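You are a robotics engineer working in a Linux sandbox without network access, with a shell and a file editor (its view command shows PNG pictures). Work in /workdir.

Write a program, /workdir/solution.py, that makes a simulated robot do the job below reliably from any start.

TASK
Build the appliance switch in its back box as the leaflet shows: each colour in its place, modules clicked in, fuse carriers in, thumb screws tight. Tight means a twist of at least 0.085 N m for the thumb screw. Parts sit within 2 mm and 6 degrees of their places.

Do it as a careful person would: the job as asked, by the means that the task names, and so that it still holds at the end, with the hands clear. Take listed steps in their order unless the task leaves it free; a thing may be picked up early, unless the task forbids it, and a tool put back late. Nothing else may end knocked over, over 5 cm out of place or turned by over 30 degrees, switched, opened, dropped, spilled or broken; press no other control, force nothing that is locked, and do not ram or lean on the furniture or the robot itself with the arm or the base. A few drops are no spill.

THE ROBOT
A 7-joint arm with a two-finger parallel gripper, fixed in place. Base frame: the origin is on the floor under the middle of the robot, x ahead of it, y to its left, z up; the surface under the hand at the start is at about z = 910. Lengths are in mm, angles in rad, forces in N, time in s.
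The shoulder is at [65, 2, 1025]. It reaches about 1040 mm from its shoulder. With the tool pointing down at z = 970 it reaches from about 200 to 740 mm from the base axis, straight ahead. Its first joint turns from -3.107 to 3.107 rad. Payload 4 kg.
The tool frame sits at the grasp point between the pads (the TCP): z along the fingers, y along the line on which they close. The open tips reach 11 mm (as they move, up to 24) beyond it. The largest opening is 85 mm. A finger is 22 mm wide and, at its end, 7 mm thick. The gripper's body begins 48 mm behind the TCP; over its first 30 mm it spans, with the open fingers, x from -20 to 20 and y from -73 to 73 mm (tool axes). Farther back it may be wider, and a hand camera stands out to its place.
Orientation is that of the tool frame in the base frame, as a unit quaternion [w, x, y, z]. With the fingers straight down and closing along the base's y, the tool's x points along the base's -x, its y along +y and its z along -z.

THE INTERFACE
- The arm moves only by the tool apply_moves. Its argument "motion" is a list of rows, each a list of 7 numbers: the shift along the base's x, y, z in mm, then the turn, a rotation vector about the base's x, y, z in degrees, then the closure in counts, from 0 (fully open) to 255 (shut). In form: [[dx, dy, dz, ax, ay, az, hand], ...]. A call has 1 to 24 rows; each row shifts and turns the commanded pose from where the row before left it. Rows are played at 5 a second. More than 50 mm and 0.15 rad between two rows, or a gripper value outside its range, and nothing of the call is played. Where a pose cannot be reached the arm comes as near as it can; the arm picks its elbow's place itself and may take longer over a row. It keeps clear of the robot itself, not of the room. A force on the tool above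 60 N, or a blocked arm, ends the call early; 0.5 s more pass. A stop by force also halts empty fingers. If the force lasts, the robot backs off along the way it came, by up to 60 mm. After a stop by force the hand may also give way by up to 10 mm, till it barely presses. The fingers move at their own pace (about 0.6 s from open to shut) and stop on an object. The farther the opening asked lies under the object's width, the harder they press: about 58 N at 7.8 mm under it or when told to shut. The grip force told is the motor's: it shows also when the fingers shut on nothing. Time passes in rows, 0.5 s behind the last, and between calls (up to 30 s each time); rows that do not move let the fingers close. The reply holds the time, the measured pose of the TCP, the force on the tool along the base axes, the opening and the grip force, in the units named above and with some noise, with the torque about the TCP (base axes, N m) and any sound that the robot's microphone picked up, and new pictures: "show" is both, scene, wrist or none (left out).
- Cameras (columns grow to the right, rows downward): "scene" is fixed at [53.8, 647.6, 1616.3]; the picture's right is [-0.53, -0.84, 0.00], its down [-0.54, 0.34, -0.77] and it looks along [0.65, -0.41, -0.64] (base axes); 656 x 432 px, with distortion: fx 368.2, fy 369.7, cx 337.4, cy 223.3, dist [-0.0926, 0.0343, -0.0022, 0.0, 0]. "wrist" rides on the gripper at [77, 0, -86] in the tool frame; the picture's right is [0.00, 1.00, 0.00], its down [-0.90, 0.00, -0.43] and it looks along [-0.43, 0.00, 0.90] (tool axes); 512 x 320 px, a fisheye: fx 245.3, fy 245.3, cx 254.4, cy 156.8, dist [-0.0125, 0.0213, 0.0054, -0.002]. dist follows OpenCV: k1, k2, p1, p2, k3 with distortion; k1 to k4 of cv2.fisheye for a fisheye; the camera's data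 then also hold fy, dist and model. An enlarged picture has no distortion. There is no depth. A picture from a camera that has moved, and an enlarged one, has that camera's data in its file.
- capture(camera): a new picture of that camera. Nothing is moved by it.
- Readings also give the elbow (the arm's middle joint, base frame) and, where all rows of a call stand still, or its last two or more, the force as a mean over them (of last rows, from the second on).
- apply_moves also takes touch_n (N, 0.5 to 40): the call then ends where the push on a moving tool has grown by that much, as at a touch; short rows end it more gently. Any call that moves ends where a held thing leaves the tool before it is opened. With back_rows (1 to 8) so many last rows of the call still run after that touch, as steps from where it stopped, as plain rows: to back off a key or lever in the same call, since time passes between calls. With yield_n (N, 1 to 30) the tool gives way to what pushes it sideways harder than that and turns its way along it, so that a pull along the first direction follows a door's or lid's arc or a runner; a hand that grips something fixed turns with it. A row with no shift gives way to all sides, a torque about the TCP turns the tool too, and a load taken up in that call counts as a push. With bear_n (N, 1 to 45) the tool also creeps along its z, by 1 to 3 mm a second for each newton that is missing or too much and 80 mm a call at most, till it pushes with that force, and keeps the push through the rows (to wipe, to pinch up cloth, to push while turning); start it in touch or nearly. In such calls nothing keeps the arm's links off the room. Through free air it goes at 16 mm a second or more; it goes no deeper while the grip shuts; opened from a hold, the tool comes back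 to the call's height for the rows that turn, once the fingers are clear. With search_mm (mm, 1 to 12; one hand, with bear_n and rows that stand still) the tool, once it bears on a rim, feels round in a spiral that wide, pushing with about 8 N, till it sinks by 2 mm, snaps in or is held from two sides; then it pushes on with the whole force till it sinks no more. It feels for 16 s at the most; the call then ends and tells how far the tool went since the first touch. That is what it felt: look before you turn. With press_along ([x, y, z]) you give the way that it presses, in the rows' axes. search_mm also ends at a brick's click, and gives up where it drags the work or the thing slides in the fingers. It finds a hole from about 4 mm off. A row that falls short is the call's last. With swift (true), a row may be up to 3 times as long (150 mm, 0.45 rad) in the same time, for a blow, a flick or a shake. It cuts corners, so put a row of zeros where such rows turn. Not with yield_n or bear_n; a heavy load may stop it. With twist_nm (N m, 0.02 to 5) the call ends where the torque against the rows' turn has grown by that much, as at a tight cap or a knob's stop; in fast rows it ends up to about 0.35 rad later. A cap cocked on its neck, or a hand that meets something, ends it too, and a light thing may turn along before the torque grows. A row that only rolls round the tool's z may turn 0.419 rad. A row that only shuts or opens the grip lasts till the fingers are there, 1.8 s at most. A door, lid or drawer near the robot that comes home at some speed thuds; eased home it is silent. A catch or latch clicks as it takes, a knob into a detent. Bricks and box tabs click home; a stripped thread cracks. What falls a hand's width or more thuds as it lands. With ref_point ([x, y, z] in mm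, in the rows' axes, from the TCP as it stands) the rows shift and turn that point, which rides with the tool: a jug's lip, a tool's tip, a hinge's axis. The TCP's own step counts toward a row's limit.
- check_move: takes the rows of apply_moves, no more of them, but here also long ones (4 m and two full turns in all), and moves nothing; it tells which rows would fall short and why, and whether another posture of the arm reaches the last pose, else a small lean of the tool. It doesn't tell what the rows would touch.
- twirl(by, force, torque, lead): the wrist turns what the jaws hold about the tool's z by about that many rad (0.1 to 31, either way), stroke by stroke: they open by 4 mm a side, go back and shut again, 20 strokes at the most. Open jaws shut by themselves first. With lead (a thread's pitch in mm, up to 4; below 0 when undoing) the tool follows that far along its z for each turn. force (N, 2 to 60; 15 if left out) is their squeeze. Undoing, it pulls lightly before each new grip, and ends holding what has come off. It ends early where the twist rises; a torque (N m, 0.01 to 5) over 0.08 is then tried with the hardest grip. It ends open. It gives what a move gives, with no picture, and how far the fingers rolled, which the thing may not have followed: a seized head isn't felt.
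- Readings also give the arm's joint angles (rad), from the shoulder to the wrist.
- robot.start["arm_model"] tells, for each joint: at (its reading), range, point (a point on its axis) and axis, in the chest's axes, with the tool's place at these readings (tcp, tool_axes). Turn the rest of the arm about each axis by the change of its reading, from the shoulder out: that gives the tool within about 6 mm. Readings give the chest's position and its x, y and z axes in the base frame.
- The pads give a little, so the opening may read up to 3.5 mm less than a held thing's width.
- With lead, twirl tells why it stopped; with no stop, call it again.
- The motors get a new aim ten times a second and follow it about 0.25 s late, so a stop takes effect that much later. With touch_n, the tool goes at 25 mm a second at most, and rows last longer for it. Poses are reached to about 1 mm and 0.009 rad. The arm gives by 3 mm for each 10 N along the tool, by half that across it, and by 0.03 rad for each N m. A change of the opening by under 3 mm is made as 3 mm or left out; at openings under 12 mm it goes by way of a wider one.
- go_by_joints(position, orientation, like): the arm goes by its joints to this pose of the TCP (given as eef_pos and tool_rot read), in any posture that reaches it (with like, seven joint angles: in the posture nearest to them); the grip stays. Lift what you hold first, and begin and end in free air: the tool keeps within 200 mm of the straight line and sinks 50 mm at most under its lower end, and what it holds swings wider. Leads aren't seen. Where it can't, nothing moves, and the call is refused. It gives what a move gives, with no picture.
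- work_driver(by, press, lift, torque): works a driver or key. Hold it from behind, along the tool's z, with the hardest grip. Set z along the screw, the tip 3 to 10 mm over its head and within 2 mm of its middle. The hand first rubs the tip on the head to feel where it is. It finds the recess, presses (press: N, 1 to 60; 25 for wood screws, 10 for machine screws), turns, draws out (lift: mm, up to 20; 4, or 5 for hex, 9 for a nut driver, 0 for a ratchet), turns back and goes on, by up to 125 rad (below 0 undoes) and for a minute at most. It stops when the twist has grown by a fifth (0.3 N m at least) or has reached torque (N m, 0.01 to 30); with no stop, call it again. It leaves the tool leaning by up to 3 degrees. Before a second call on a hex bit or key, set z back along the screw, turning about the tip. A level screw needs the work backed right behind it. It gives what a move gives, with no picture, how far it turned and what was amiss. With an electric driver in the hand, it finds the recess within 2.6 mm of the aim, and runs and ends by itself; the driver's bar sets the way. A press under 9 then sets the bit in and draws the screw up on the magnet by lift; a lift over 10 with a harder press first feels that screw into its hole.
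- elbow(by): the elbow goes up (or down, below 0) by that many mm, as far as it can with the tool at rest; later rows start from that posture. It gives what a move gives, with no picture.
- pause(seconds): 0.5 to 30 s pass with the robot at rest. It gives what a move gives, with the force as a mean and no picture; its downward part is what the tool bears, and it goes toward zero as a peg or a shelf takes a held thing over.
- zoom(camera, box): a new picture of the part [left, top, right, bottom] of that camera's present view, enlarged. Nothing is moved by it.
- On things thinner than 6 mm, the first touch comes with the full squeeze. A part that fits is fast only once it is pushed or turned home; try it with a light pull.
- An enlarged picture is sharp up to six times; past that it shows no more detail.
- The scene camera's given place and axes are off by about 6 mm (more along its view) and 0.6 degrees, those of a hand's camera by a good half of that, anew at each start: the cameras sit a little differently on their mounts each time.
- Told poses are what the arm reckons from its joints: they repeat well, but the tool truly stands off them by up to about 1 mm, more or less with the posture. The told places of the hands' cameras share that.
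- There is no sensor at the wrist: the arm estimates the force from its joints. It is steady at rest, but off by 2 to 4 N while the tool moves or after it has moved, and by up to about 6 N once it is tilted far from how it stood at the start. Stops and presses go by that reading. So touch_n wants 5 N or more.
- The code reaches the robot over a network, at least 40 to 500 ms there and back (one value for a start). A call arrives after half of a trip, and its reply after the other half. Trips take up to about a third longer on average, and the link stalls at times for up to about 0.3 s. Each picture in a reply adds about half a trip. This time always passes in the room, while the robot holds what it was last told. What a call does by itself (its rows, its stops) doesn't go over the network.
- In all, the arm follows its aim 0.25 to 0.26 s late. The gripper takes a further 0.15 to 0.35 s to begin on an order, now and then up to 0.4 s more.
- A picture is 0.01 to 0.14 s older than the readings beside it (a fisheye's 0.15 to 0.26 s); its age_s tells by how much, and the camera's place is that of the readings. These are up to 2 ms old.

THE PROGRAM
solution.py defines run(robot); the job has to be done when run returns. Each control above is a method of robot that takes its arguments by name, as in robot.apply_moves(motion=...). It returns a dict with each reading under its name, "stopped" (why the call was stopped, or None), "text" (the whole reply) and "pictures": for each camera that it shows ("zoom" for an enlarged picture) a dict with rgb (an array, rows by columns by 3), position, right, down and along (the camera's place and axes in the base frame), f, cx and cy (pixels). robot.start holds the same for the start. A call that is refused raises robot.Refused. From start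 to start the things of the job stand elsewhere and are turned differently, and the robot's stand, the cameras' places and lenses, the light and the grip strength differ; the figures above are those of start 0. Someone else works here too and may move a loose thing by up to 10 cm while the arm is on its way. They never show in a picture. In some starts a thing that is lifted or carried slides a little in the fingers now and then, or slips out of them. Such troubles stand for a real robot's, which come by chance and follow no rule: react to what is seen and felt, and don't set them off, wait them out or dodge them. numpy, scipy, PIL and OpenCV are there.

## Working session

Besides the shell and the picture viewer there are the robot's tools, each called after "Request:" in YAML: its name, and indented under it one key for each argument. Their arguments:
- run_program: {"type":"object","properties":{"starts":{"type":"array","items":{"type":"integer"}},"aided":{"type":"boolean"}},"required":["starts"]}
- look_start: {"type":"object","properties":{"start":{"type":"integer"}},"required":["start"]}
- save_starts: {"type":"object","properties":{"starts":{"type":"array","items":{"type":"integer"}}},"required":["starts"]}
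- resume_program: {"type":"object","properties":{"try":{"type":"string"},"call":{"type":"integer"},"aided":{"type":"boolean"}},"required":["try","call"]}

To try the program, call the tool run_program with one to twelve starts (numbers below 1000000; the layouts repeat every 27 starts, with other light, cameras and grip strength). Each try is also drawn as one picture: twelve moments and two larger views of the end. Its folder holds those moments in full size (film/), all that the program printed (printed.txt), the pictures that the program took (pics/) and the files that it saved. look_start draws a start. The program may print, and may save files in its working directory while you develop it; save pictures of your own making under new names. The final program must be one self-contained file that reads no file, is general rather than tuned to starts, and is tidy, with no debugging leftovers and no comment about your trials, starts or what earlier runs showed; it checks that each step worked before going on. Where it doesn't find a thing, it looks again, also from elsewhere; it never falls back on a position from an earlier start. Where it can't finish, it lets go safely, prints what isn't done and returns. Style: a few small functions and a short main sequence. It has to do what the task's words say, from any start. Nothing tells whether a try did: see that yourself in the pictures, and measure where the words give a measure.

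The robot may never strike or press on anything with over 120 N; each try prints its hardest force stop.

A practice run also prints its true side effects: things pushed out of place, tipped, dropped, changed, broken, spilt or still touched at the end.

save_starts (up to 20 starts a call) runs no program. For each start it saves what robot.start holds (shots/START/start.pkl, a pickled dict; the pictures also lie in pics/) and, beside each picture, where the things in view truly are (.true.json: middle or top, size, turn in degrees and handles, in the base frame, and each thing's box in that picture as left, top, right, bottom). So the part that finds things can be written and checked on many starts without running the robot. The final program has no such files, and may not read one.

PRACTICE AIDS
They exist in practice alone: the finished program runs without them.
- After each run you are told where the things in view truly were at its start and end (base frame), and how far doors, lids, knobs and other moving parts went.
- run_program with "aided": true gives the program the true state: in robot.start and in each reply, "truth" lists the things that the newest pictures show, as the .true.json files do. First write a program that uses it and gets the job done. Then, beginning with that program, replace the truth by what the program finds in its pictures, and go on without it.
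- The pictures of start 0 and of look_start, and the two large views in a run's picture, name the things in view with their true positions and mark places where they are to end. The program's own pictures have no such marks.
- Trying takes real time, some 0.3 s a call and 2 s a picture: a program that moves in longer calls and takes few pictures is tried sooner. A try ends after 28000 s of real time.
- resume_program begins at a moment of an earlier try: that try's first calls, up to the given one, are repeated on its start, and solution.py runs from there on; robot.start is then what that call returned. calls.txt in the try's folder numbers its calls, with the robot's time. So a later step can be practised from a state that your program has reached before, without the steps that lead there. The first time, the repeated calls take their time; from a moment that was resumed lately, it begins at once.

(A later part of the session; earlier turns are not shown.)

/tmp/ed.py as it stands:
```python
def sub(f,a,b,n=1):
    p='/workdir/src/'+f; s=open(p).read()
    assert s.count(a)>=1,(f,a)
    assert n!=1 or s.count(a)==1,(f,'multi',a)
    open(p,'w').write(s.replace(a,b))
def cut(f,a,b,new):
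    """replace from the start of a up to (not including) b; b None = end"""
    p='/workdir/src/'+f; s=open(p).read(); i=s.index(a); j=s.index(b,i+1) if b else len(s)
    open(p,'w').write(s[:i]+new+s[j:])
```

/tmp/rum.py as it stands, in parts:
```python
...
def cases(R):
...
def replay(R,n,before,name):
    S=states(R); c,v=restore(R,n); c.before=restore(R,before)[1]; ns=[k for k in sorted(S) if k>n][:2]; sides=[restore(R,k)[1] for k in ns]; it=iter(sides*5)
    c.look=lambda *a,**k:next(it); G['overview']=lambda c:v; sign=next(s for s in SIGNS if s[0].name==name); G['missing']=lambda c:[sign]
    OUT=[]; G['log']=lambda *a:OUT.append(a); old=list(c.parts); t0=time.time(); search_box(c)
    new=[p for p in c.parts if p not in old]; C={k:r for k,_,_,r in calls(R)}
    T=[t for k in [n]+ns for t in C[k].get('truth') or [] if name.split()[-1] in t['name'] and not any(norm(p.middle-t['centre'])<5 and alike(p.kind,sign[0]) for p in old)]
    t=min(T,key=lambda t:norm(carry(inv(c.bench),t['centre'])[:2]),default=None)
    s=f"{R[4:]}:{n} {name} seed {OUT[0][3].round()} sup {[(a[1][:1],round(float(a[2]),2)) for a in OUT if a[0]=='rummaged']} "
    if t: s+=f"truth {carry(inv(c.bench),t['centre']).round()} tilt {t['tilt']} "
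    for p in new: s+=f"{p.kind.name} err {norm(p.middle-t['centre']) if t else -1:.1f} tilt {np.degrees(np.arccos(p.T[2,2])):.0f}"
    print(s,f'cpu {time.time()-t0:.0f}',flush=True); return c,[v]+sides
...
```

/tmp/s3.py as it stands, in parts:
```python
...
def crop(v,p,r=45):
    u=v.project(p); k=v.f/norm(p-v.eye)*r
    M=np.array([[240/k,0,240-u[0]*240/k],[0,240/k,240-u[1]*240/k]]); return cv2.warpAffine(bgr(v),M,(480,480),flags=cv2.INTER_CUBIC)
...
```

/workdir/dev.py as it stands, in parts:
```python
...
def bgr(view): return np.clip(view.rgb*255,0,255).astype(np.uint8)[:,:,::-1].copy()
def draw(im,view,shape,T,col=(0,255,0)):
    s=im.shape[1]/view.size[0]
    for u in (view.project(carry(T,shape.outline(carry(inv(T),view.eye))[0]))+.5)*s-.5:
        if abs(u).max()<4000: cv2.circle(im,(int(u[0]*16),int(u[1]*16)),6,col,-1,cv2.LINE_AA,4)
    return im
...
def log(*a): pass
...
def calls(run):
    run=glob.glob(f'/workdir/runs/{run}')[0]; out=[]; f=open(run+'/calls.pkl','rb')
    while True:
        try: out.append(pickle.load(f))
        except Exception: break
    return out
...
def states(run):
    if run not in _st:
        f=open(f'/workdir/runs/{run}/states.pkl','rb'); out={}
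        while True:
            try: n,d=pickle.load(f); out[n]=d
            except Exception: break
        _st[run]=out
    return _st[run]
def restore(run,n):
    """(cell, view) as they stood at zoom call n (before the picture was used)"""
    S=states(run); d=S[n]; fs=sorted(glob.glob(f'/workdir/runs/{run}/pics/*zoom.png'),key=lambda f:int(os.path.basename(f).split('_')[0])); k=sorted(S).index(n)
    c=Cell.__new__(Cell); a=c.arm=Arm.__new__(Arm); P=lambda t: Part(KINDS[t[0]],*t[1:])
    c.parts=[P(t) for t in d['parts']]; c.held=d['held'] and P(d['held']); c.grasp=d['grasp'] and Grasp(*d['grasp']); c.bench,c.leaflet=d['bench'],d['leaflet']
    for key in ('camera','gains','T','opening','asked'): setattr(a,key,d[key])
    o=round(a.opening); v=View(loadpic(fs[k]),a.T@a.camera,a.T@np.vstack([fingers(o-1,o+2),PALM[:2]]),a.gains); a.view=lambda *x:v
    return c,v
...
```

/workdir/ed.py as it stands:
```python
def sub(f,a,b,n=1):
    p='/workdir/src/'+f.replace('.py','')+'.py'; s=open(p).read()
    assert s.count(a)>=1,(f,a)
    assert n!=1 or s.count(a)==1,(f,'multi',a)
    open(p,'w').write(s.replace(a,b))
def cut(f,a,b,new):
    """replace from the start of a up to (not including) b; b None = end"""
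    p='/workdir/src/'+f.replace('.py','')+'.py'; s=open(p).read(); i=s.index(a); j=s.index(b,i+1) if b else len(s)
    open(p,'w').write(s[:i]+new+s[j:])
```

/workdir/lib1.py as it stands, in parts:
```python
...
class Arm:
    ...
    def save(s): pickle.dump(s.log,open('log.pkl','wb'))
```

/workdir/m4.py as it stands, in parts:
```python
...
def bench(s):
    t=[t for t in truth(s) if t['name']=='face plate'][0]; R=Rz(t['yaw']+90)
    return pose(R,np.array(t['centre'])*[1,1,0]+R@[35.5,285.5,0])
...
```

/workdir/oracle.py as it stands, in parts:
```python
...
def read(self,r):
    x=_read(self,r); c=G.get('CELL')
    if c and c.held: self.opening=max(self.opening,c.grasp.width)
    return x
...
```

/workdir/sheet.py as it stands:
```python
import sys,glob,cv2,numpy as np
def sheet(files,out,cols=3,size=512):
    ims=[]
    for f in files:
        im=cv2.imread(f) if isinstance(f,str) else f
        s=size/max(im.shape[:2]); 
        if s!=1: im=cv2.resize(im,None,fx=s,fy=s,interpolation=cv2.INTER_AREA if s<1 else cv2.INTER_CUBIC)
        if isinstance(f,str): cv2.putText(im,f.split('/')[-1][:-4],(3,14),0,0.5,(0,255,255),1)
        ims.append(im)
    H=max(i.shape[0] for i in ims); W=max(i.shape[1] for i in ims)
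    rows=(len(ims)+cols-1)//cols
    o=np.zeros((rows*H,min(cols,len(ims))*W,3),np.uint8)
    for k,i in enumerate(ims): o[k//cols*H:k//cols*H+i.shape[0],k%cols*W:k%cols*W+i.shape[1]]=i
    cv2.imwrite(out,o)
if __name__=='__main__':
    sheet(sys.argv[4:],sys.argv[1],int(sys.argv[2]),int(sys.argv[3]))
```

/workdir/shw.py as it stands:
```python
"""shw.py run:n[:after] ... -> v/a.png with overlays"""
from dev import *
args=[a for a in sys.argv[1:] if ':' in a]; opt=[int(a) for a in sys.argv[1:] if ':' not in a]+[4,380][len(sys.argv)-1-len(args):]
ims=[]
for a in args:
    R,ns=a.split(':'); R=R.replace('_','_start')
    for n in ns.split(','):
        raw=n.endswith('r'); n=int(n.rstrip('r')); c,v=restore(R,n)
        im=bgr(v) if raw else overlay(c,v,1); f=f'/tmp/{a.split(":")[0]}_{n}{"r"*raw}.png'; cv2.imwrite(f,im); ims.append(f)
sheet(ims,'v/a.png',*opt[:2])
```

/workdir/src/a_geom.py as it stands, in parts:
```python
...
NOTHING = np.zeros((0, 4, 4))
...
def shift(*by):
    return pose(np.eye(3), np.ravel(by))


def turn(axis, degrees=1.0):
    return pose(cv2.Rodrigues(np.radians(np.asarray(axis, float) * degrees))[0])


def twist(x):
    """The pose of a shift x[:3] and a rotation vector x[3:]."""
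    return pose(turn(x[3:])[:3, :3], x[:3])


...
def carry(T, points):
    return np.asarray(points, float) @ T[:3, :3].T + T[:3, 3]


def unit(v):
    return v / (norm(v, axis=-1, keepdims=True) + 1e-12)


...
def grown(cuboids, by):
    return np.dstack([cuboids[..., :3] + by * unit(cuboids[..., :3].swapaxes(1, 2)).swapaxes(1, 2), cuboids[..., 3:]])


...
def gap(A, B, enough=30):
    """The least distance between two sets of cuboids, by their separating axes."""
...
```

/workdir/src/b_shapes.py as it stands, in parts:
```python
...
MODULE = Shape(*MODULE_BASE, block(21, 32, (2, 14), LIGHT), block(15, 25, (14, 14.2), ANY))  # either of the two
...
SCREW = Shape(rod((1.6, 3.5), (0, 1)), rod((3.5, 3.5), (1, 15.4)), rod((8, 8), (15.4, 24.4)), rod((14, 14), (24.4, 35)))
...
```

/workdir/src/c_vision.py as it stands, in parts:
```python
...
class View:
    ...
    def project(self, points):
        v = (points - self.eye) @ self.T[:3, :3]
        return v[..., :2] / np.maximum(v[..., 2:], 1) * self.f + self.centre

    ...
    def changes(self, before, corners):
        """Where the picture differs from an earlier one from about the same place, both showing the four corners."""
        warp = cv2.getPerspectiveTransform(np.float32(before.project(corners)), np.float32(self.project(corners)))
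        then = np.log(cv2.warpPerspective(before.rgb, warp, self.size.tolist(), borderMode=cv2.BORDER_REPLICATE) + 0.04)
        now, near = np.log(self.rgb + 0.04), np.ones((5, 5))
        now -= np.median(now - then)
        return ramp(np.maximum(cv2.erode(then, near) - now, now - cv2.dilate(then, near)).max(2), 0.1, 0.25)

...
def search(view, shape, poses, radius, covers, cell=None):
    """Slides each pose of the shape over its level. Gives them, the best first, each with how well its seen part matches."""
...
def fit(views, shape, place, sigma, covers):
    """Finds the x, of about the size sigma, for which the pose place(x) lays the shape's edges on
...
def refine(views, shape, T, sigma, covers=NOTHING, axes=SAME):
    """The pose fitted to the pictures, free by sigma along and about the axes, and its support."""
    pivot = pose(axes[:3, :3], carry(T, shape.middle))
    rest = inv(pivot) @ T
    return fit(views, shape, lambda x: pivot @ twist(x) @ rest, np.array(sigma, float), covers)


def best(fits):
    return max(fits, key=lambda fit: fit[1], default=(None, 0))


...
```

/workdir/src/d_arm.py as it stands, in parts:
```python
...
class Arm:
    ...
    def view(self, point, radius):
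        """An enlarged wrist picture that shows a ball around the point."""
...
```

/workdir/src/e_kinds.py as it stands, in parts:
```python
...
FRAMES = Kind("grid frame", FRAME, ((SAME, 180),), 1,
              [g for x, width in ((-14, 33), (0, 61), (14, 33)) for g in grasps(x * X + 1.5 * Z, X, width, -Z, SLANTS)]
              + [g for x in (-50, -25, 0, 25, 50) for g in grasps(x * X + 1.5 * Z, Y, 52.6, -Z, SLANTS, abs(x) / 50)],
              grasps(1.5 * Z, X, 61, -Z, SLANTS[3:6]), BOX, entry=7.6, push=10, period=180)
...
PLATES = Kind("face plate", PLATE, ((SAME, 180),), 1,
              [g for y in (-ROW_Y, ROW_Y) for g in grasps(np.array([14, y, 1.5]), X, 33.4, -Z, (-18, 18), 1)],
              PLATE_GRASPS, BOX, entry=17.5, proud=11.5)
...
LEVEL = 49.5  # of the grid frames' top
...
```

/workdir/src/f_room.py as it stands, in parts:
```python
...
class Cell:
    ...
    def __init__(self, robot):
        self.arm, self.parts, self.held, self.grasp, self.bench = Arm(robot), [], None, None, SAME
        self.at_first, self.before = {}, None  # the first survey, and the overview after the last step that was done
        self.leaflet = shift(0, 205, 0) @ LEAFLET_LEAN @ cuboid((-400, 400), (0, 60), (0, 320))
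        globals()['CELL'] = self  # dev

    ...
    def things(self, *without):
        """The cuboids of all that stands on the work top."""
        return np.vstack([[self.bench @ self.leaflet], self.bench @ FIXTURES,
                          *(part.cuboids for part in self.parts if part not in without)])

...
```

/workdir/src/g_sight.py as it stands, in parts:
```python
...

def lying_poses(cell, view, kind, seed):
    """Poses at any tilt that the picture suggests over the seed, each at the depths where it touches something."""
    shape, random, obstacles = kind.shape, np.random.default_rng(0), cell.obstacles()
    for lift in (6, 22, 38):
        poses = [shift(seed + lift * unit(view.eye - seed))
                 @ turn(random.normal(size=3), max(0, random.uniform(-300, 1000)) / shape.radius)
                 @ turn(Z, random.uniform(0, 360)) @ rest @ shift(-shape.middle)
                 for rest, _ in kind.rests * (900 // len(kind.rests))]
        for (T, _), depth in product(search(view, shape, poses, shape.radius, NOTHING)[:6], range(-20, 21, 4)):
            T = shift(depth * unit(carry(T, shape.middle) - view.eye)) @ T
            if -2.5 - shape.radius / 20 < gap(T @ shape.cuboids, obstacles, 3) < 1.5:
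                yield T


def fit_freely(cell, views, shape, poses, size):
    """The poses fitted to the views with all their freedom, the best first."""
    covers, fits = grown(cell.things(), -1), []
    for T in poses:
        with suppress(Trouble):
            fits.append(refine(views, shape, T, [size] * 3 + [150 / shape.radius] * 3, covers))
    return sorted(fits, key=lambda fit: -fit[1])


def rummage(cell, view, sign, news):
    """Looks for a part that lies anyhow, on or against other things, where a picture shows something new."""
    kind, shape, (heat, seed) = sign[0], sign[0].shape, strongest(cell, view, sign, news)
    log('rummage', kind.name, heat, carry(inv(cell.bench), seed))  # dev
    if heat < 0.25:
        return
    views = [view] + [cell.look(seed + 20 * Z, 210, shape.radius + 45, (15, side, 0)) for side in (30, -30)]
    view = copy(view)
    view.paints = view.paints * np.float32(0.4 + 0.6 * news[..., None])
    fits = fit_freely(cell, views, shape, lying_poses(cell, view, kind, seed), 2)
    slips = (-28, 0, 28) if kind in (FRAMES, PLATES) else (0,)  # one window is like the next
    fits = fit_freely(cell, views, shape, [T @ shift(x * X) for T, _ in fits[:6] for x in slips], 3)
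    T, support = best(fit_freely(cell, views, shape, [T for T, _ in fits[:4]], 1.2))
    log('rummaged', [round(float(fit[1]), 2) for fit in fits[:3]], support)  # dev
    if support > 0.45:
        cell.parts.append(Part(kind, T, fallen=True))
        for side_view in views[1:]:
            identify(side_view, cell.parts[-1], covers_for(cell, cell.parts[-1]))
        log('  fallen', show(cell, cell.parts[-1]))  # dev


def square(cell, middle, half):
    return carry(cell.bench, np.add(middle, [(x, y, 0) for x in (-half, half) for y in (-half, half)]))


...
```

View /workdir/v/a.png

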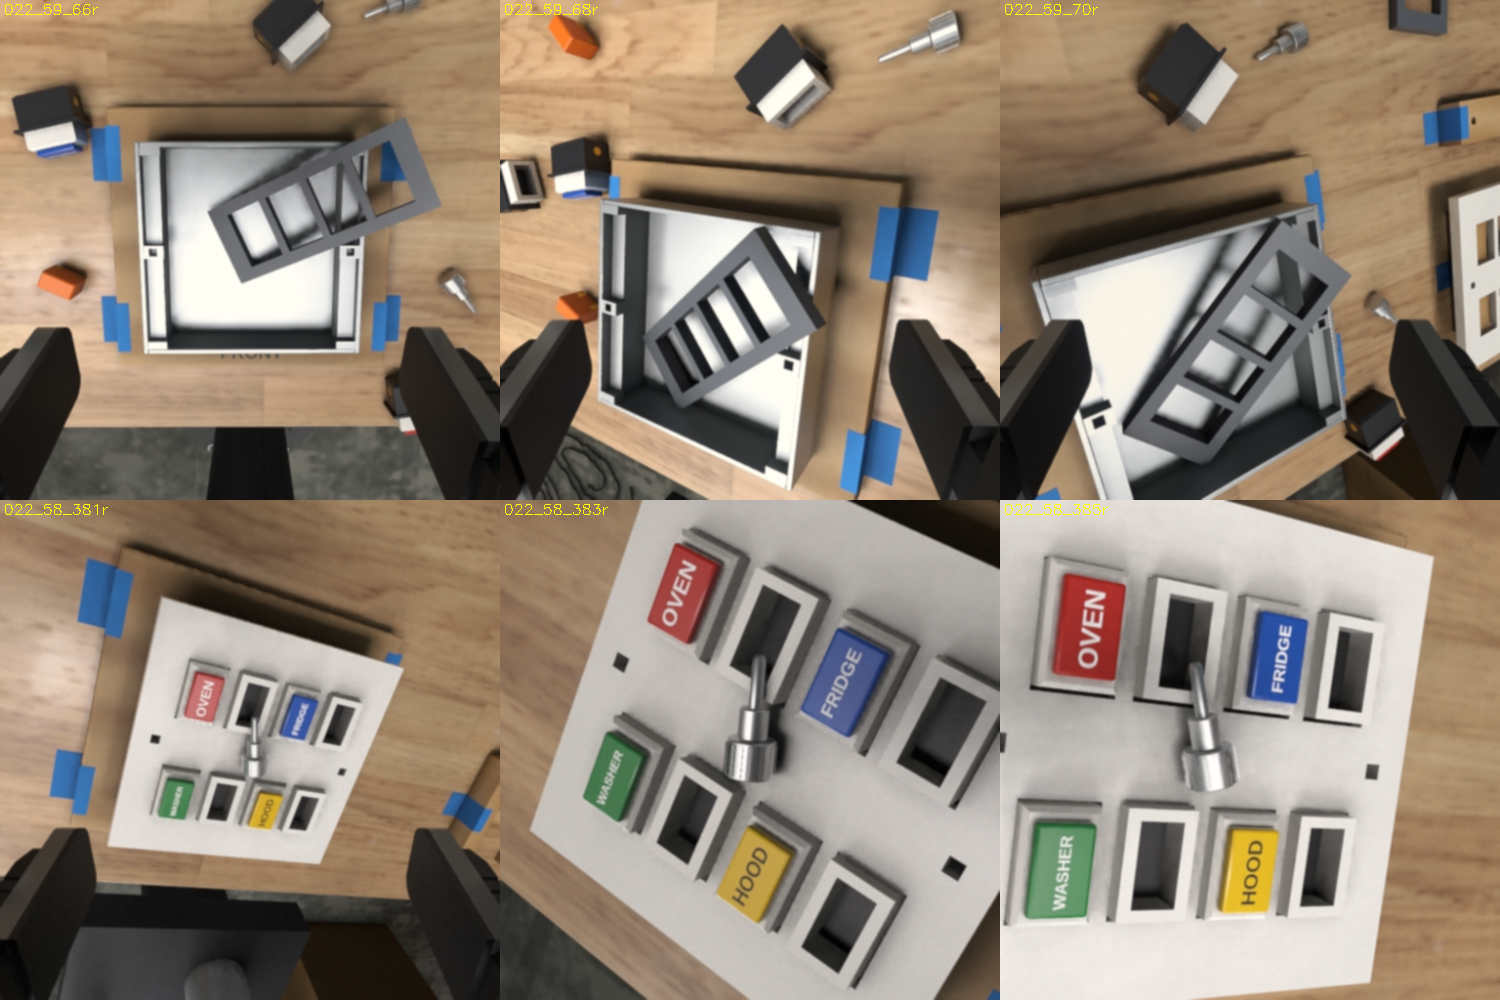

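```bash
cd /workdir && cat > /tmp/w1.py <<'EOF'
from dev import *
R,name,n0=sys.argv[1].replace('_','_start'),sys.argv[2],int(sys.argv[3])
S=states(R); B=S[max(S)]['bench']; last=None
for n,nm,kw,r in calls(R):
    if n>=n0:
        for t in r.get('truth') or []:
            if name in t['name']:
                p=carry(inv(B),t['centre']).round()
                if last is None or norm(p-last)>2: print(n,nm,t['name'],p,t['tilt']); last=p
EOF
./rx /tmp/w1.py 022_65 yellow 286 | head; python3 -c "
from PIL import Image; im=Image.open('runs/022_start65/film.png'); print(im.size); w,h=im.size; im.crop((0,int(h*0.55),w,h)).save('v/b.png')"
```

```text
286 apply_moves yellow switch module [-180.  -39.   19.] 0
288 apply_moves yellow switch module [-179.  -39.   65.] 0
289 apply_moves yellow switch module [-65. -35. 100.] 0
290 apply_moves yellow switch module [-178. -599. -853.] 85
294 apply_moves yellow switch module [-176. -600. -853.] 85
298 apply_moves yellow switch module [-173. -602. -853.] 85
304 apply_moves yellow switch module [-173. -605. -853.] 85
308 apply_moves yellow switch module [-172. -608. -853.] 85
316 apply_moves yellow switch module [-172. -612. -853.] 85
320 apply_moves yellow switch module [-170. -620. -853.] 85
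(1280, 1000)
```

View /workdir/v/b.png

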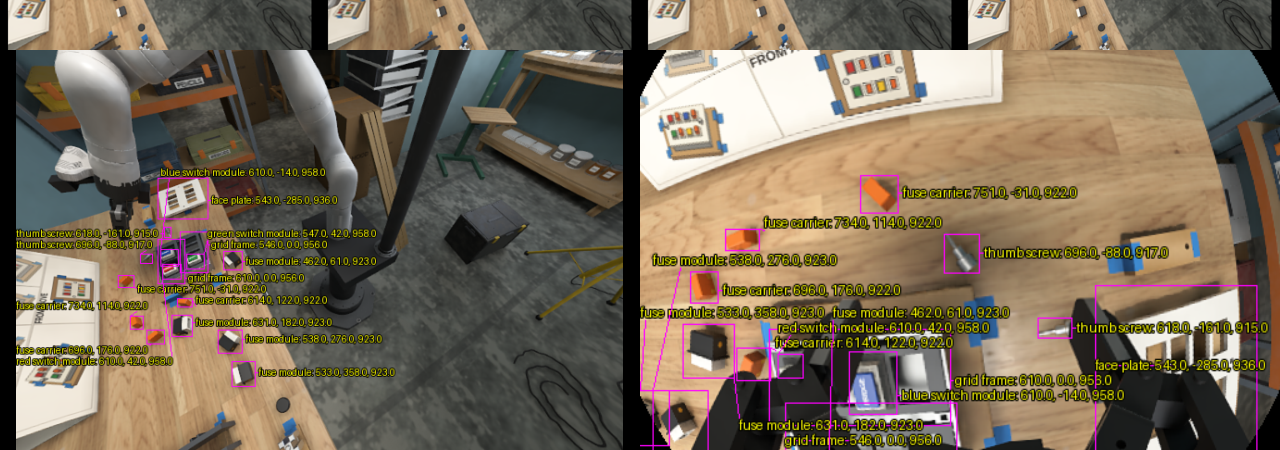

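```bash
cd /workdir && awk -F'[][ ]' '$2>=658 && $2<=667' runs/022_start57/log.txt | grep -v "  seen" | cut -c1-250; echo; awk -F'[][ ]' '$2>=48 && $2<=55' runs/022_start54/log.txt | grep -v "  seen [^t]" | cut -c1-200; echo; awk -F'[][ ]' '$2>=690 && $2<=709' runs/022_start60/log.txt | grep -v "  seen [^t]" | cut -c1-180; python3 shw.py 022_57:658,660,700,754 022_60:980r,995,1071,716 4 390
```

```text
[658 1843s] rummaged [0.55, 0.54, 0.41] 0.55
[658 1843s]   fallen fuse carrier [72.2 77.5 31.7] up [ 0.6 -0.   0.8] m 0.00 s 0.00 ([-0.01, -0.32], 0.84) | fuse c err [-1.   0.9  1.4]
[658 1843s] plan fuse carrier [(0, 161, 3.4), (41, 161, 2.3), (41, 1, 1.2), (1, 1, 2.3)] 537
[659 1868s]    . ('apply_moves', {}, 8) [378.4, -409.1, 1030.7] F [0.5, -1.4, 0.7] op 37.1 q3 0.18 
[661 1871s]    . ('apply_moves', {}, 3) [378.0, -410.6, 1010.6] F [-0.1, -1.6, 1.7] op 31.2 q3 0.19 
[662 1873s]    . ('apply_moves', {'touch_n': 7}, 2) [377.3, -411.1, 970.5] F [0.3, -3.2, 0.9] op 31.2 q3 0.19 
[662 1873s] take fuse carrier 24 left 0.6 [-0.53  0.25  0.11  0.22 -0.03 -0.01]
[663 1874s]    . ('apply_moves', {}, 1) [377.5, -411.5, 970.8] F [0.9, -2.1, 0.0] op 24.0 q3 0.19 
[664 1877s]    . ('apply_moves', {}, 6) [377.6, -412.1, 977.5] F [2.4, -3.8, -3.5] op 24.0 q3 0.17 stops so far: 1
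[664 1877s] TROUBLE the move was stopped: stopped in row 6: the arm was blocked; the commanded pose is now the measured one 
[665 1879s]    . ('apply_moves', {}, 4) [378.4, -412.9, 977.1] F [1.3, -3.3, -3.9] op 24.0 q3 0.18 stops so far: 2
[666 1883s]    . ('apply_moves', {}, 15) [283.6, -458.3, 975.7] F [-0.2, -0.4, -1.1] op 24.0 q3 0.38 stops so far: 2
[667 1885s]    . ('apply_moves', {'touch_n': 6}, 2) [283.3, -457.6, 947.7] F [-0.7, -0.3, -0.7] op 24.0 q3 0.37 stops so far: 2
[667 1885s] put down fuse carrier 3.01 [160.   60.    0.   -0.    0.  -45.3]

[48 103s]   seen thumb screw [145.1 107.8  11.1] up [ 0.   1.  -0.2] m 0.37 s 0.52  | thumb  err [95.9 30.4  5.2]
[48 103s]   seen thumb screw [174.8  14.3   6.9] up [ 0.  1. -0.] m 0.52 s 0.47  | thumb  err [2.5 0.5 1. ]
[48 103s] plan thumb screw [(0, 35, 3.2), (30, 35, 3.2)] 79
[49 110s]    . ('apply_moves', {}, 11) [587.5, -42.9, 1002.9] F [0.7, -1.8, -0.7] op 15.8 q3 -0.14 
[50 110s]   seen thumb screw [144.5 107.3  11.1] up [-0.   1.  -0.2] m 0.32 s 0.48  | thumb  err [95.4 31.   5.1]
[51 113s]    . ('apply_moves', {}, 3) [583.0, -45.8, 983.9] F [1.1, -1.1, 0.4] op 15.8 q3 -0.14 
[52 116s]    . ('apply_moves', {'touch_n': 7}, 3) [575.6, -50.7, 944.5] F [0.5, -2.7, -0.2] op 15.8 q3 -0.14 
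[52 116s] take thumb screw 3.5 left 0.54 [ 0.48 -0.16 -0.17  0.13 -0.03 -0.06]
[53 118s]    . ('apply_moves', {}, 1) [575.7, -50.4, 947.5] F [1.5, -1.5, 0.8] op 0.0 q3 -0.14 
[54 119s]    . ('apply_moves', {}, 5) [575.7, -51.5, 989.3] F [1.7, -2.0, -1.4] op 0.0 q3 -0.14 
[54 119s] TROUBLE the thumb screw slipped out of the fingers 
[55 121s]    . ('apply_moves', {}, 4) [574.7, -50.7, 1038.6] F [0.8, -1.9, -1.5] op 0.0 q3 -0.14 

[690 1549s]   seen thumb screw [218.3   5.7   7. ] up [-0.  1.  0.] m 0.45 s 0.66  | thumb  err [-0.7  0.8  1.7]
[691 1551s]    . ('apply_moves', {}, 2) [580.6, -218.7, 966.9] F [1.9, -2.0, -0.6] op 26.6 q3 -0.23 
[692 1554s]    . ('apply_moves', {'touch_n': 7}, 3) [581.5, -247.2, 938.5] F [0.3, -0.8, -0.9] op 26.6 q3 -0.2 
[692 1554s] take thumb screw 14 left 0.38 [ 0.33 -0.05 -0.18  0.1   0.03 -0.01]
[693 1555s]    . ('apply_moves', {}, 1) [581.6, -246.8, 938.5] F [0.5, -0.7, -1.1] op 14.1 q3 -0.2 
[694 1558s]    . ('apply_moves', {}, 9) [595.5, -233.1, 983.1] F [1.8, -0.2, -0.7] op 14.1 q3 -0.21 
[695 1562s]    . ('apply_moves', {}, 16) [567.5, -126.8, 1027.8] F [1.9, 1.5, -0.5] op 14.1 q3 -0.78 
[696 1562s] in hand [ 0.27 -0.09  0.17] [ 0.04  0.48 -0.04] 0.82
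[696 1562s] host [-1.2   0.66  0.31 -0.08 -0.05 -0.28] 0.73
[697 1563s]    . ('apply_moves', {}, 1) [568.1, -128.2, 1020.3] F [-0.1, 0.8, 1.5] op 14.1 q3 -0.78 
[698 1565s]    . ('apply_moves', {'touch_n': 6}, 2) [567.8, -127.7, 1008.6] F [0.2, -0.1, 1.0] op 14.1 q3 -0.77 
[698 1565s] touch 15.35 [-11.21   0.93 -10.49  -0.07  -0.02   0.08]
[699 1567s]    . ('apply_moves', {'bear_n': 6, 'press_along': [0, 0, -1]}, 5) [568.0, -127.7, 1008.5] F [-0.7, -0.2, 6.2] op 14.1 q3 -0.77 
[699 1567s] bore 15.25
[700 1584s]    . ('apply_moves', {'bear_n': 10, 'press_along': [0, 0, -1], 'search_mm': 4}, 8) [568.4, -121.4, 1004.2] F [1.0, 1.0, 7.0] op 14.1 q3 -0.73 the tool went since the fi
[700 1584s] searched 10.95 [-12.07   3.62  -3.32   0.29  -0.42   0.09]
[701 1586s]    . ('apply_moves', {'bear_n': 2, 'press_along': [0, 0, -1]}, 5) [567.8, -122.3, 1004.4] F [0.5, 1.9, 2.5] op 14.1 q3 -0.73 
[702 1587s]    . ('apply_moves', {}, 3) [567.0, -122.9, 1028.9] F [0.6, 0.9, -1.3] op 14.1 q3 -0.73 
[703 1588s]    . ('apply_moves', {}, 3) [567.6, -128.3, 1028.0] F [0.8, 0.1, -0.1] op 14.1 q3 -0.72 
[704 1588s] in hand [-3.81  0.1  -2.71] [-0.03  0.57  0.03] 0.57
[704 1588s] host [-0.98  0.53  0.4  -0.06 -0.04 -0.18] 0.73
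[705 1590s]    . ('apply_moves', {}, 1) [567.7, -128.6, 1015.8] F [-0.5, 1.0, 0.2] op 14.1 q3 -0.72 
[706 1592s]    . ('apply_moves', {'touch_n': 6}, 2) [567.9, -129.3, 1004.1] F [1.3, 1.2, -0.2] op 14.1 q3 -0.71 
[706 1592s] touch 15.58 [-11.08  -0.11 -10.95   0.27   0.04  -0.06]
[707 1593s]    . ('apply_moves', {'bear_n': 6, 'press_along': [0, 0, -1]}, 5) [568.2, -129.2, 1004.0] F [0.3, 1.2, 5.9] op 14.1 q3 -0.71 
[707 1593s] bore 15.48
[708 1605s]    . ('apply_moves', {'bear_n': 10, 'press_along': [0, 0, -1], 'search_mm': 4}, 8) [571.8, -133.6, 993.8] F [0.4, 0.5, 1.9] op 8.5 q3 -0.68 the tool went since the firs
[708 1605s] TROUBLE the thumb screw slipped out of the fingers 
[709 1607s]    . ('apply_moves', {}, 4) [572.4, -133.5, 1051.3] F [0.1, -0.2, -1.5] op 8.5 q3 -0.67 Traceback (most recent call last):
  File "/workdir/shw.py", line 8, in <module>
    raw=n.endswith('r'); n=int(n.rstrip('r')); c,v=restore(R,n)
                                                   ~~~~~~~^^^^^
  File "/workdir/dev.py", line 99, in restore
    S=states(run); d=S[n]; fs=sorted(glob.glob(f'/workdir/runs/{run}/pics/*zoom.png'),key=lambda f:int(os.path.basename(f).split('_')[0])); k=sorted(S).index(n)
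                     ~^^^
KeyError: 995
```

View /workdir/v/a.png

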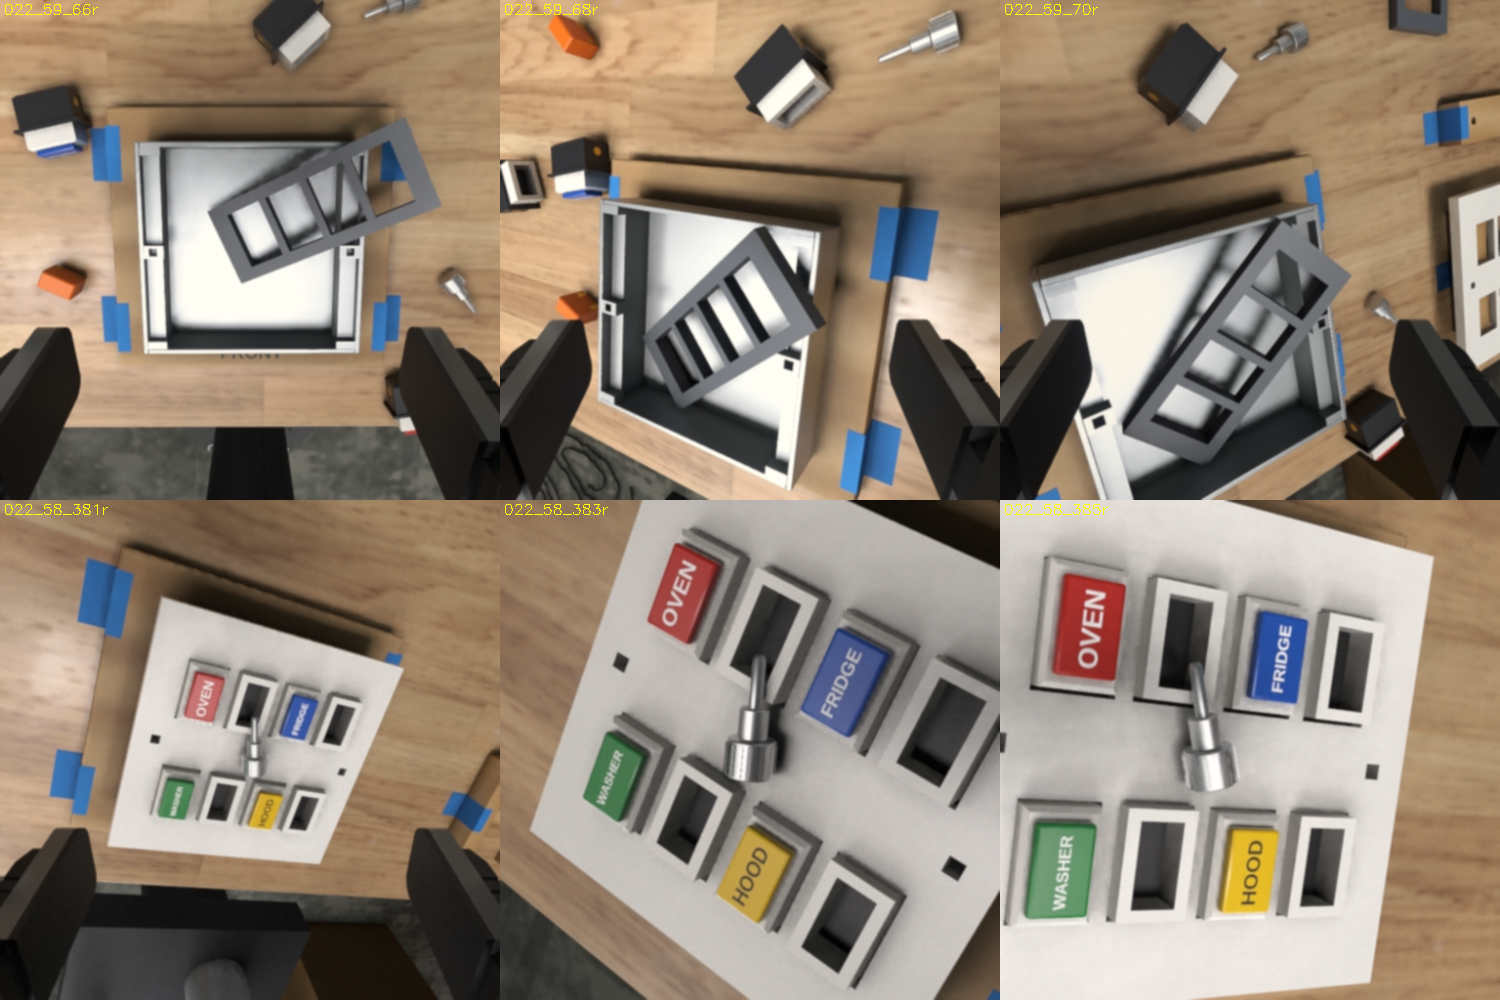

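```bash
cd /workdir && cat > /tmp/st2.py <<'EOF'
import glob,re,collections
out=collections.defaultdict(list)
for f in sorted(glob.glob('runs/02[12]_*/log.txt')+glob.glob('runs/019_*/log.txt')):
    L=[l for l in open(f) if ']    .' not in l]; kind=None
    for i,l in enumerate(L):
        if '] take ' in l: kind=l.split('] take ')[1].split(' left')[0].rsplit(' ',1)[0].split()[-1]; first=True
        if '] touch ' in l:
            seq=[]
            for m in L[i:i+6]:
                w=m.split('] ',1)[1].split()
                if w[0] in('touch','bore','searched','pushed') and not (w[0]=='touch' and seq): seq.append(f'{w[0][0]}{float(w[1]):.1f}')
                else: break
            host=L[i-1].split('host')[1][:20] if 'host' in L[i-1] else ''
            out[kind.replace('switch','module')].append((f.split('/')[1].replace('_start','_'),l.split()[0][1:],' '.join(seq),host))
for k,v in out.items():
    s=[x for x in v if ' s' in x[2]]
    print(k,len(v),'searched',len(s))
    for x in s[:22]: print('   ',*x)
print([x[2] for x in out['screw'] if ' s' not in x[2]])
EOF
python3 /tmp/st2.py | cut -c1-900;  python3 shw.py 022_57:700,754 022_60:980r,696,704,1071,716 4 390
```

```text
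frame 66 searched 9
    021_30 91 t7.2 b5.6 s0.2 p-0.8  [-0.1   0.32  0.36 
    021_31 72 t7.0 b5.8 s0.1 p-0.6  [ 0.57 -0.12 -0.44 
    021_32 97 t7.7 b5.9 s-0.7 p-0.9  [ 0.49 -0.17  0.02 
    021_34 74 t7.7 b6.3 s-2.4 p-2.7  [-0.47 -0.27 -0.18 
    022_56 91 t7.6 b7.3 s-0.4 p-0.8  [-0.13  0.18 -0.06 
    022_59 124 t16.9 b15.0 s14.2  [-0.1   0.01 -0.05 
    022_59 132 t16.0 b14.5 s14.5  [-0.09  0.08  0.25 
    022_59 140 t17.3 b16.4 s14.3  [ 0.21  0.23  0.07 
    022_61 131 t7.8 b6.1 s0.4 p-0.7  [ 0.   -0.17  0.03 
module 192 searched 9
    022_61 492 t35.6 b35.6 s35.6  [ 0.31  1.08 -0.05 
    022_61 500 t35.6 b35.6 s35.8  [-0.14  0.83  0.13 
    022_61 508 t35.6 b35.6 s35.6  [0.93 1.01 0.11 0. 
    022_61 564 t35.8 b35.7 s35.7  [0.97 0.86 0.02 0. 
    022_61 572 t36.0 b35.9 s36.3  [ 0.96  0.88  0.09 
    022_61 580 t35.5 b35.5 s35.5  [ 0.11  1.03  0.15 
    022_61 702 t35.7 b35.6 s35.7  [0.26 0.95 0.12 0. 
    022_61 710 t35.7 b35.7 s35.7  [ 0.15  0.85  0.06 
    022_61 718 t35.7 b35.6 s35.7  [ 0.35  1.33 -0.05 
plate 15 searched 0
screw 39 searched 9
    019_1 476 t15.3 b15.2 s4.7  [-0.09  0.83  0.02 
    019_12 485 t15.3 b15.2 s4.0  [-0.41 -0.23  0.24 
    019_6 500 t15.2 b15.2 s3.4  [ 0.23 -0.21  0.09 
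    022_56 828 t15.1 b15.1 s4.1  [-0.58 -0.93  0.21 
    022_58 449 t14.5 b14.4 s4.8  [ 0.01 -1.01  0.37 
    022_60 698 t15.3 b15.2 s10.9  [-1.2   0.66  0.31 
    022_60 763 t15.8 b15.7 s5.8  [-1.3   0.72  0.24 
    022_63 473 t15.8 b15.7 s4.7  [ 0.46 -0.43  0.12 
    022_64 447 t15.6 b15.5 s7.5  [ 0.51  0.72  0.16 
carrier 45 searched 4
    021_35 817 t13.0 b12.9 s1.2 p0.9  [ 0.07  1.16  0.09 
    022_60 1040 t24.5 b19.2 s14.8  [-1.24 -0.07  0.02 
    022_60 1048 t32.9 b32.5 s32.6  [-0.4  -0.05  0.07 
    022_60 1056 t32.8 b32.2 s32.3  [ 0.05 -0.    0.12 
['t14.6 b9.2', 't7.5 b7.5', 't4.9', 't5.0', 't3.8', 't7.0 b6.9', 't4.4', 't14.0 b7.2', 't7.1 b7.1', 't7.2 b7.1', 't7.1 b6.9', 't7.3 b7.2', 't4.3', 't4.1', 't7.1 b7.1', 't7.1 b4.9', 't4.8', 't14.3 b6.7', 't6.6 b6.5', 't15.0 b11.4', 't6.7 b6.7', 't6.8 b6.7', 't4.2', 't5.0', 't14.2 b10.0', 't4.1', 't15.6 b15.5', 't4.3', 't7.6 b7.5', 't4.8']
```

View /workdir/v/a.png

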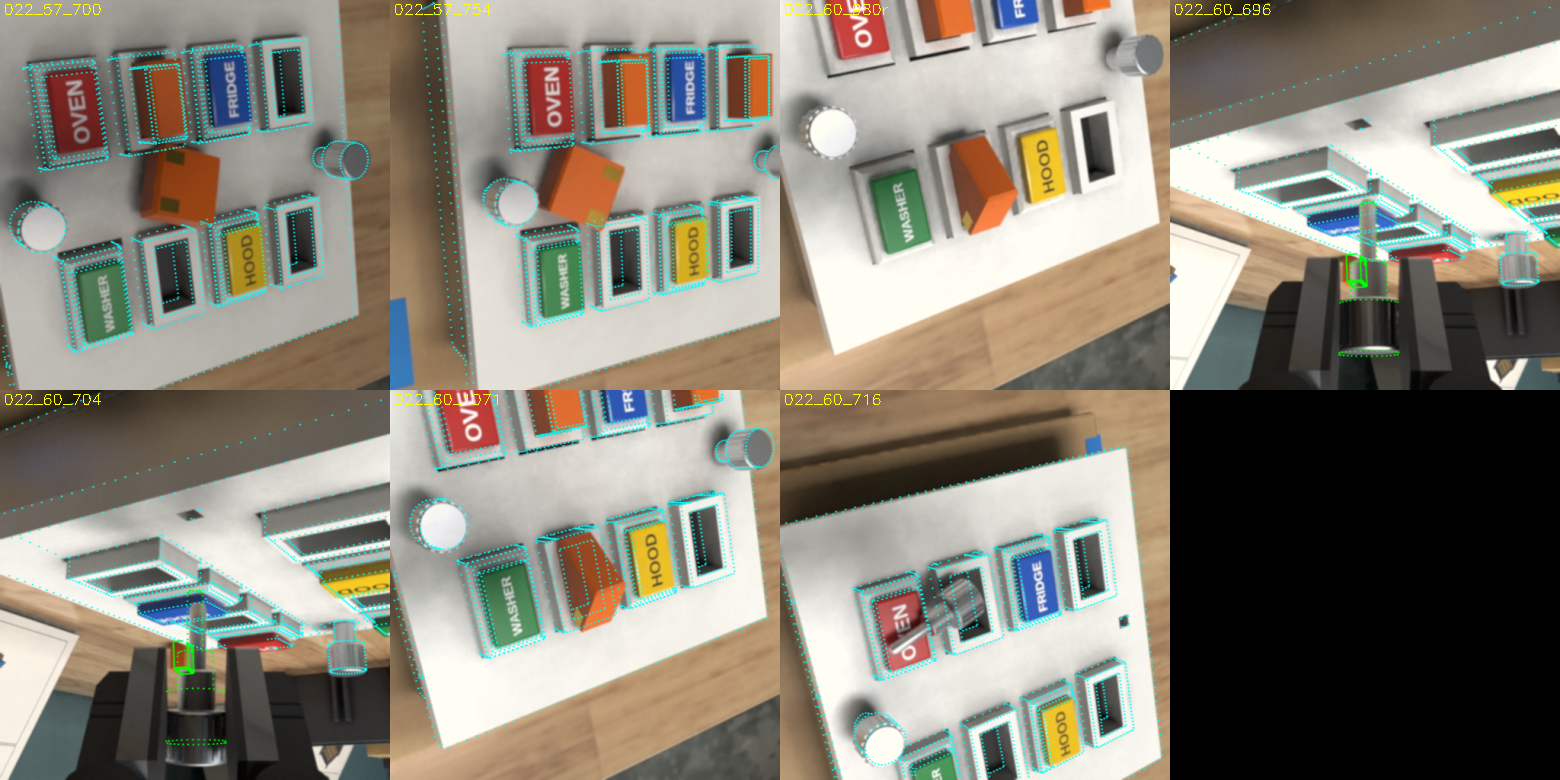

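```bash
cd /workdir && cat > /tmp/e12.py <<'EOF'
from ed import *
cut('g_sight', 'def lying_poses', 'def fit_freely', '''def lying_poses(cell, view, kind, seed):
    """Poses at any tilt that the picture suggests over the seed, each at the depths where it touches something."""
    shape, random, obstacles = kind.shape, cell.random, cell.obstacles()
    for lift in (6, 22, 38):
        poses = [shift(seed + lift * unit(view.eye - seed))
                 @ turn(random.normal(size=3), max(0, random.uniform(-500, 1300)) / shape.radius)
                 @ turn(Z, random.uniform(0, 360)) @ rest @ shift(-shape.middle)
                 for rest, _ in kind.rests * (900 // len(kind.rests))]
        for (T, _), depth in product(search(view, shape, poses, shape.radius, NOTHING)[:6], range(-20, 21, 4)):
            T = shift(depth * unit(carry(T, shape.middle) - view.eye)) @ T
            if -2.5 - shape.radius / 20 < gap(T @ shape.cuboids, obstacles, 3) < 1.5:
                yield T


def shaken(cell, kind, T):
    """A pose some way off from this one. One window of a slab is like the next."""
    size, slip = kind.shape.radius, 28 * cell.random.integers(-1, 2) * (kind in (FRAMES, PLATES))
    stray = cell.random.normal(size=6) * np.repeat([6, 600 / size], 3) * cell.random.uniform(0.2, 1.2)
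    return T @ shift(kind.shape.middle + slip * X) @ twist(stray) @ shift(-kind.shape.middle)


''')
cut('g_sight', '    fits = fit_freely(cell, views, shape, lying_poses', "    if support > 0.45:", '''    fits = fit_freely(cell, views, shape, lying_poses(cell, view, kind, seed), 2)
    log('rummaged first', len(fits), [round(float(fit[1]), 2) for fit in fits[:3]])  # dev
    for _ in range(5):
        fits += fit_freely(cell, views, shape, [shaken(cell, kind, T) for T, _ in fits[:4] * 6], 3)
        fits.sort(key=lambda fit: -fit[1])
        log('rummaged next', [round(float(fit[1]), 2) for fit in fits[:1]])  # dev
        if not 0.25 < best(fits)[1] < 0.65:
            break
    T, support = best(fit_freely(cell, views, shape, [T for T, _ in fits[:4]], 1.2))
    log('rummaged', [round(float(fit[1]), 2) for fit in fits[:3]], support)  # dev
''')
sub('f_room', "        self.at_first, self.before =", "        self.random = np.random.default_rng(0)\n        self.at_first, self.before =")
EOF
./rx /tmp/e12.py; sed -i 's/    c.parts=\[P(t) for t in d/    c.random=np.random.default_rng(int(os.environ.get("SEED",0))); c.parts=[P(t) for t in d/' dev.py
sed -i "s/sup {\[(a\[1\]\[:1\],round(float(a\[2\]),2)) for a in OUT if a\[0\]=='rummaged'\]}/sup {[a[1] for a in OUT if a[0]=='rummaged first']} {[a[-1][0] if a[-1] else 0 for a in OUT if a[0] in ('rummaged first','rummaged next')]} {[round(float(a[2]),2) for a in OUT if a[0]=='rummaged']}/" /tmp/rum.py
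sed -i 's/G\[.missing.\]=lambda c:/G["missing"]=lambda c,*a:/' /tmp/rum.py
grep -n "rummage [a-z ]* 0\.[3-9]" runs/022_start60/log.txt runs/022_start61/log.txt | cut -c1-100 | head -20;  (./rx /tmp/rum.py 022_59:66 022_58:381 022_61:443 > /tmp/r1.txt 2>&1 & ./rx /tmp/rum.py 022_60:976,975,974 022_62:366,378 > /tmp/r2.txt 2>&1; wait); cat /tmp/r1.txt /tmp/r2.txt | cut -c1-200
```

```text
runs/022_start60/log.txt:641:[458 922s] rummage face plate 0.96 [-0.38 -6.23 20.67]
runs/022_start60/log.txt:952:[712 1614s] rummage thumb screw 0.68 [-15.25  39.5   50.81]
runs/022_start60/log.txt:1095:[823 2028s] rummage fuse carrier 0.95 [-45.94   1.28  56.64]
runs/022_start60/log.txt:1137:[859 2114s] rummage fuse carrier 0.98 [-21.52  -1.94  56.67]
runs/022_start60/log.txt:1237:[938 2279s] rummage fuse carrier 0.95 [43.95 32.14 50.54]
runs/022_start60/log.txt:1284:[976 2361s] rummage fuse carrier 0.96 [-16.68 -33.13  50.89]
runs/022_start60/log.txt:1315:[1003 2421s] rummage fuse carrier 0.96 [-16.48 -32.38  50.75]
runs/022_start60/log.txt:1385:[1067 2592s] rummage fuse carrier 0.96 [-16.86 -31.51  51.45]
runs/022_start61/log.txt:112:[68 141s] rummage grid frame 0.58 [78.45 79.14 17.91]
runs/022_start61/log.txt:167:[108 259s] rummage grid frame 0.62 [63.53 21.05 48.72]
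runs/022_start61/log.txt:268:[179 438s] rummage module 0.9 [ -3.88 -23.45  20.36]
runs/022_start61/log.txt:400:[278 659s] rummage module 0.79 [ 29.25 -28.99  48.88]
runs/022_start61/log.txt:608:[421 988s] rummage module 0.9 [55.88 26.52 49.33]
runs/022_start61/log.txt:636:[443 1055s] rummage module 0.61 [56.34 47.33 37.46]
runs/022_start61/log.txt:749:[519 1266s] rummage module 0.61 [56.26 46.96 36.88]
runs/022_start61/log.txt:755:[526 1299s] rummage thumb screw 0.87 [56.2  16.78 30.61]
runs/022_start61/log.txt:853:[591 1463s] rummage module 0.61 [56.22 46.86 36.89]
runs/022_start61/log.txt:892:[618 1532s] rummage module 0.36 [-92.22 -20.22  17.71]
runs/022_start61/log.txt:896:[622 1538s] rummage module 0.35 [112.83  74.8   -2.12]
runs/022_start61/log.txt:900:[626 1557s] rummage module 0.34 [118.17 -89.2   -2.12]
start59:66 grid frame seed [30. 50. 20.] sup [27] [0.39, 0.39, 0.39, 0.39, 0.39, 0.39] [0.37] truth [13.  1. 41.] tilt 14  cpu 63
start58:381 thumb screw seed [ 3.  7. 57.] sup [30] [0.42, 0.48, 0.5, 0.55, 0.55, 0.55] [0.55] truth [-6. 11. 66.] tilt 92 thumb screw err 23.9 tilt 86 cpu 24
start61:443 module seed [56. 47. 37.] sup [53] [0.46, 0.46, 0.46, 0.46, 0.46, 0.48] [0.48] truth [41. 32. 45.] tilt 0 blue switch err 22.1 tilt 53 cpu 49
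start60:976 fuse carrier seed [-17. -33.  51.] sup [66] [0.63, 0.63, 0.63, 0.63, 0.63, 0.63] [0.63] truth [-14. -31.  66.] tilt 41 fuse carrier err 1.2 tilt 41 cpu 41
start62:366 module seed [-15. -22.  20.] sup [107] [0.61, 0.61, 0.61, 0.61, 0.61, 0.61] [0.61] truth [-14. -31.  46.] tilt 0 fuse module err 0.8 tilt 1 cpu 53
start62:378 module seed [-15. -23.  21.] sup [109] [0.54, 0.54, 0.54, 0.54, 0.54, 0.54] [0.54] truth [-14. -31.  46.] tilt 0 fuse module err 12.1 tilt 13 cpu 41
```

```bash
cd /workdir && cat > /tmp/n2.py <<'EOF'
import sys
sys.argv=['','lib']
exec(open('/tmp/rum.py').read())
import dev
ims=[]
for R,n0,guess in (('022_start58',381,'screw'),('022_start61',443,(42,31)),('022_start62',378,(-14,-31))):
    n,before,name=next(c for c in cases(R) if c[0]==n0)
    S=states(R); c,v=restore(R,n); c.before=restore(R,before)[1]; ns=[k for k in sorted(S) if k>n][:2]; views=[v]+[restore(R,k)[1] for k in ns]
    if guess=='screw':
        sh=SCREW; poses=[c.bench@shift(-6,11,66)@turn(Z,a)@turn(X,92)@shift(-sh.middle) for a in range(-30,31,6)]
    else: sh=MODULE; poses=[c.bench@shift(*guess,LEVEL)]
    f=fit_freely(c,views,sh,poses,2); T,s=f[0]; print(R,[round(float(x[1]),2) for x in f],carry(inv(c.bench)@T,sh.middle),[round(float(refine([w],sh,T,[.3]*6,grown(c.things(),-1))[1]),2) for w in views], gap(T@sh.cuboids,c.obstacles(),9))
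    news=v.changes(c.before,square(c,55*Z,90))
    for i,w in enumerate(views):
        im=draw(bgr(w),w,sh,T); u=w.project(carry(T,sh.middle)).astype(int); h=70 if i==0 else 120; x0,y0=np.clip(u-h,0,512-2*h)
        cv2.imwrite(f'/tmp/q{len(ims)}.png',im[y0:y0+2*h,x0:x0+2*h]); ims.append(f'/tmp/q{len(ims)}.png')
        if i==0: cv2.imwrite(f'/tmp/q{len(ims)}.png',np.uint8(news*255)[y0:y0+2*h,x0:x0+2*h]); ims.append(f'/tmp/q{len(ims)}.png')
sheet(ims,'v/a.png',4,330)
EOF
./rx /tmp/n2.py
```

```text
022_start58 [0.69, 0.69, 0.69, 0.68, 0.68, 0.51, 0.51, 0.47, 0.43, 0.41, 0.32] [-6.31 11.6  65.64] [0.57, 0.61, 0.64] 0.07401430695768063
022_start61 [0.64] [42.22 32.63 45.43] [0.59, 0.63, 0.69] -1.1601665333050377
022_start62 [0.52] [-13.6  -31.06  46.73] [0.55, 0.48, 0.56] -0.0944785038421827
```

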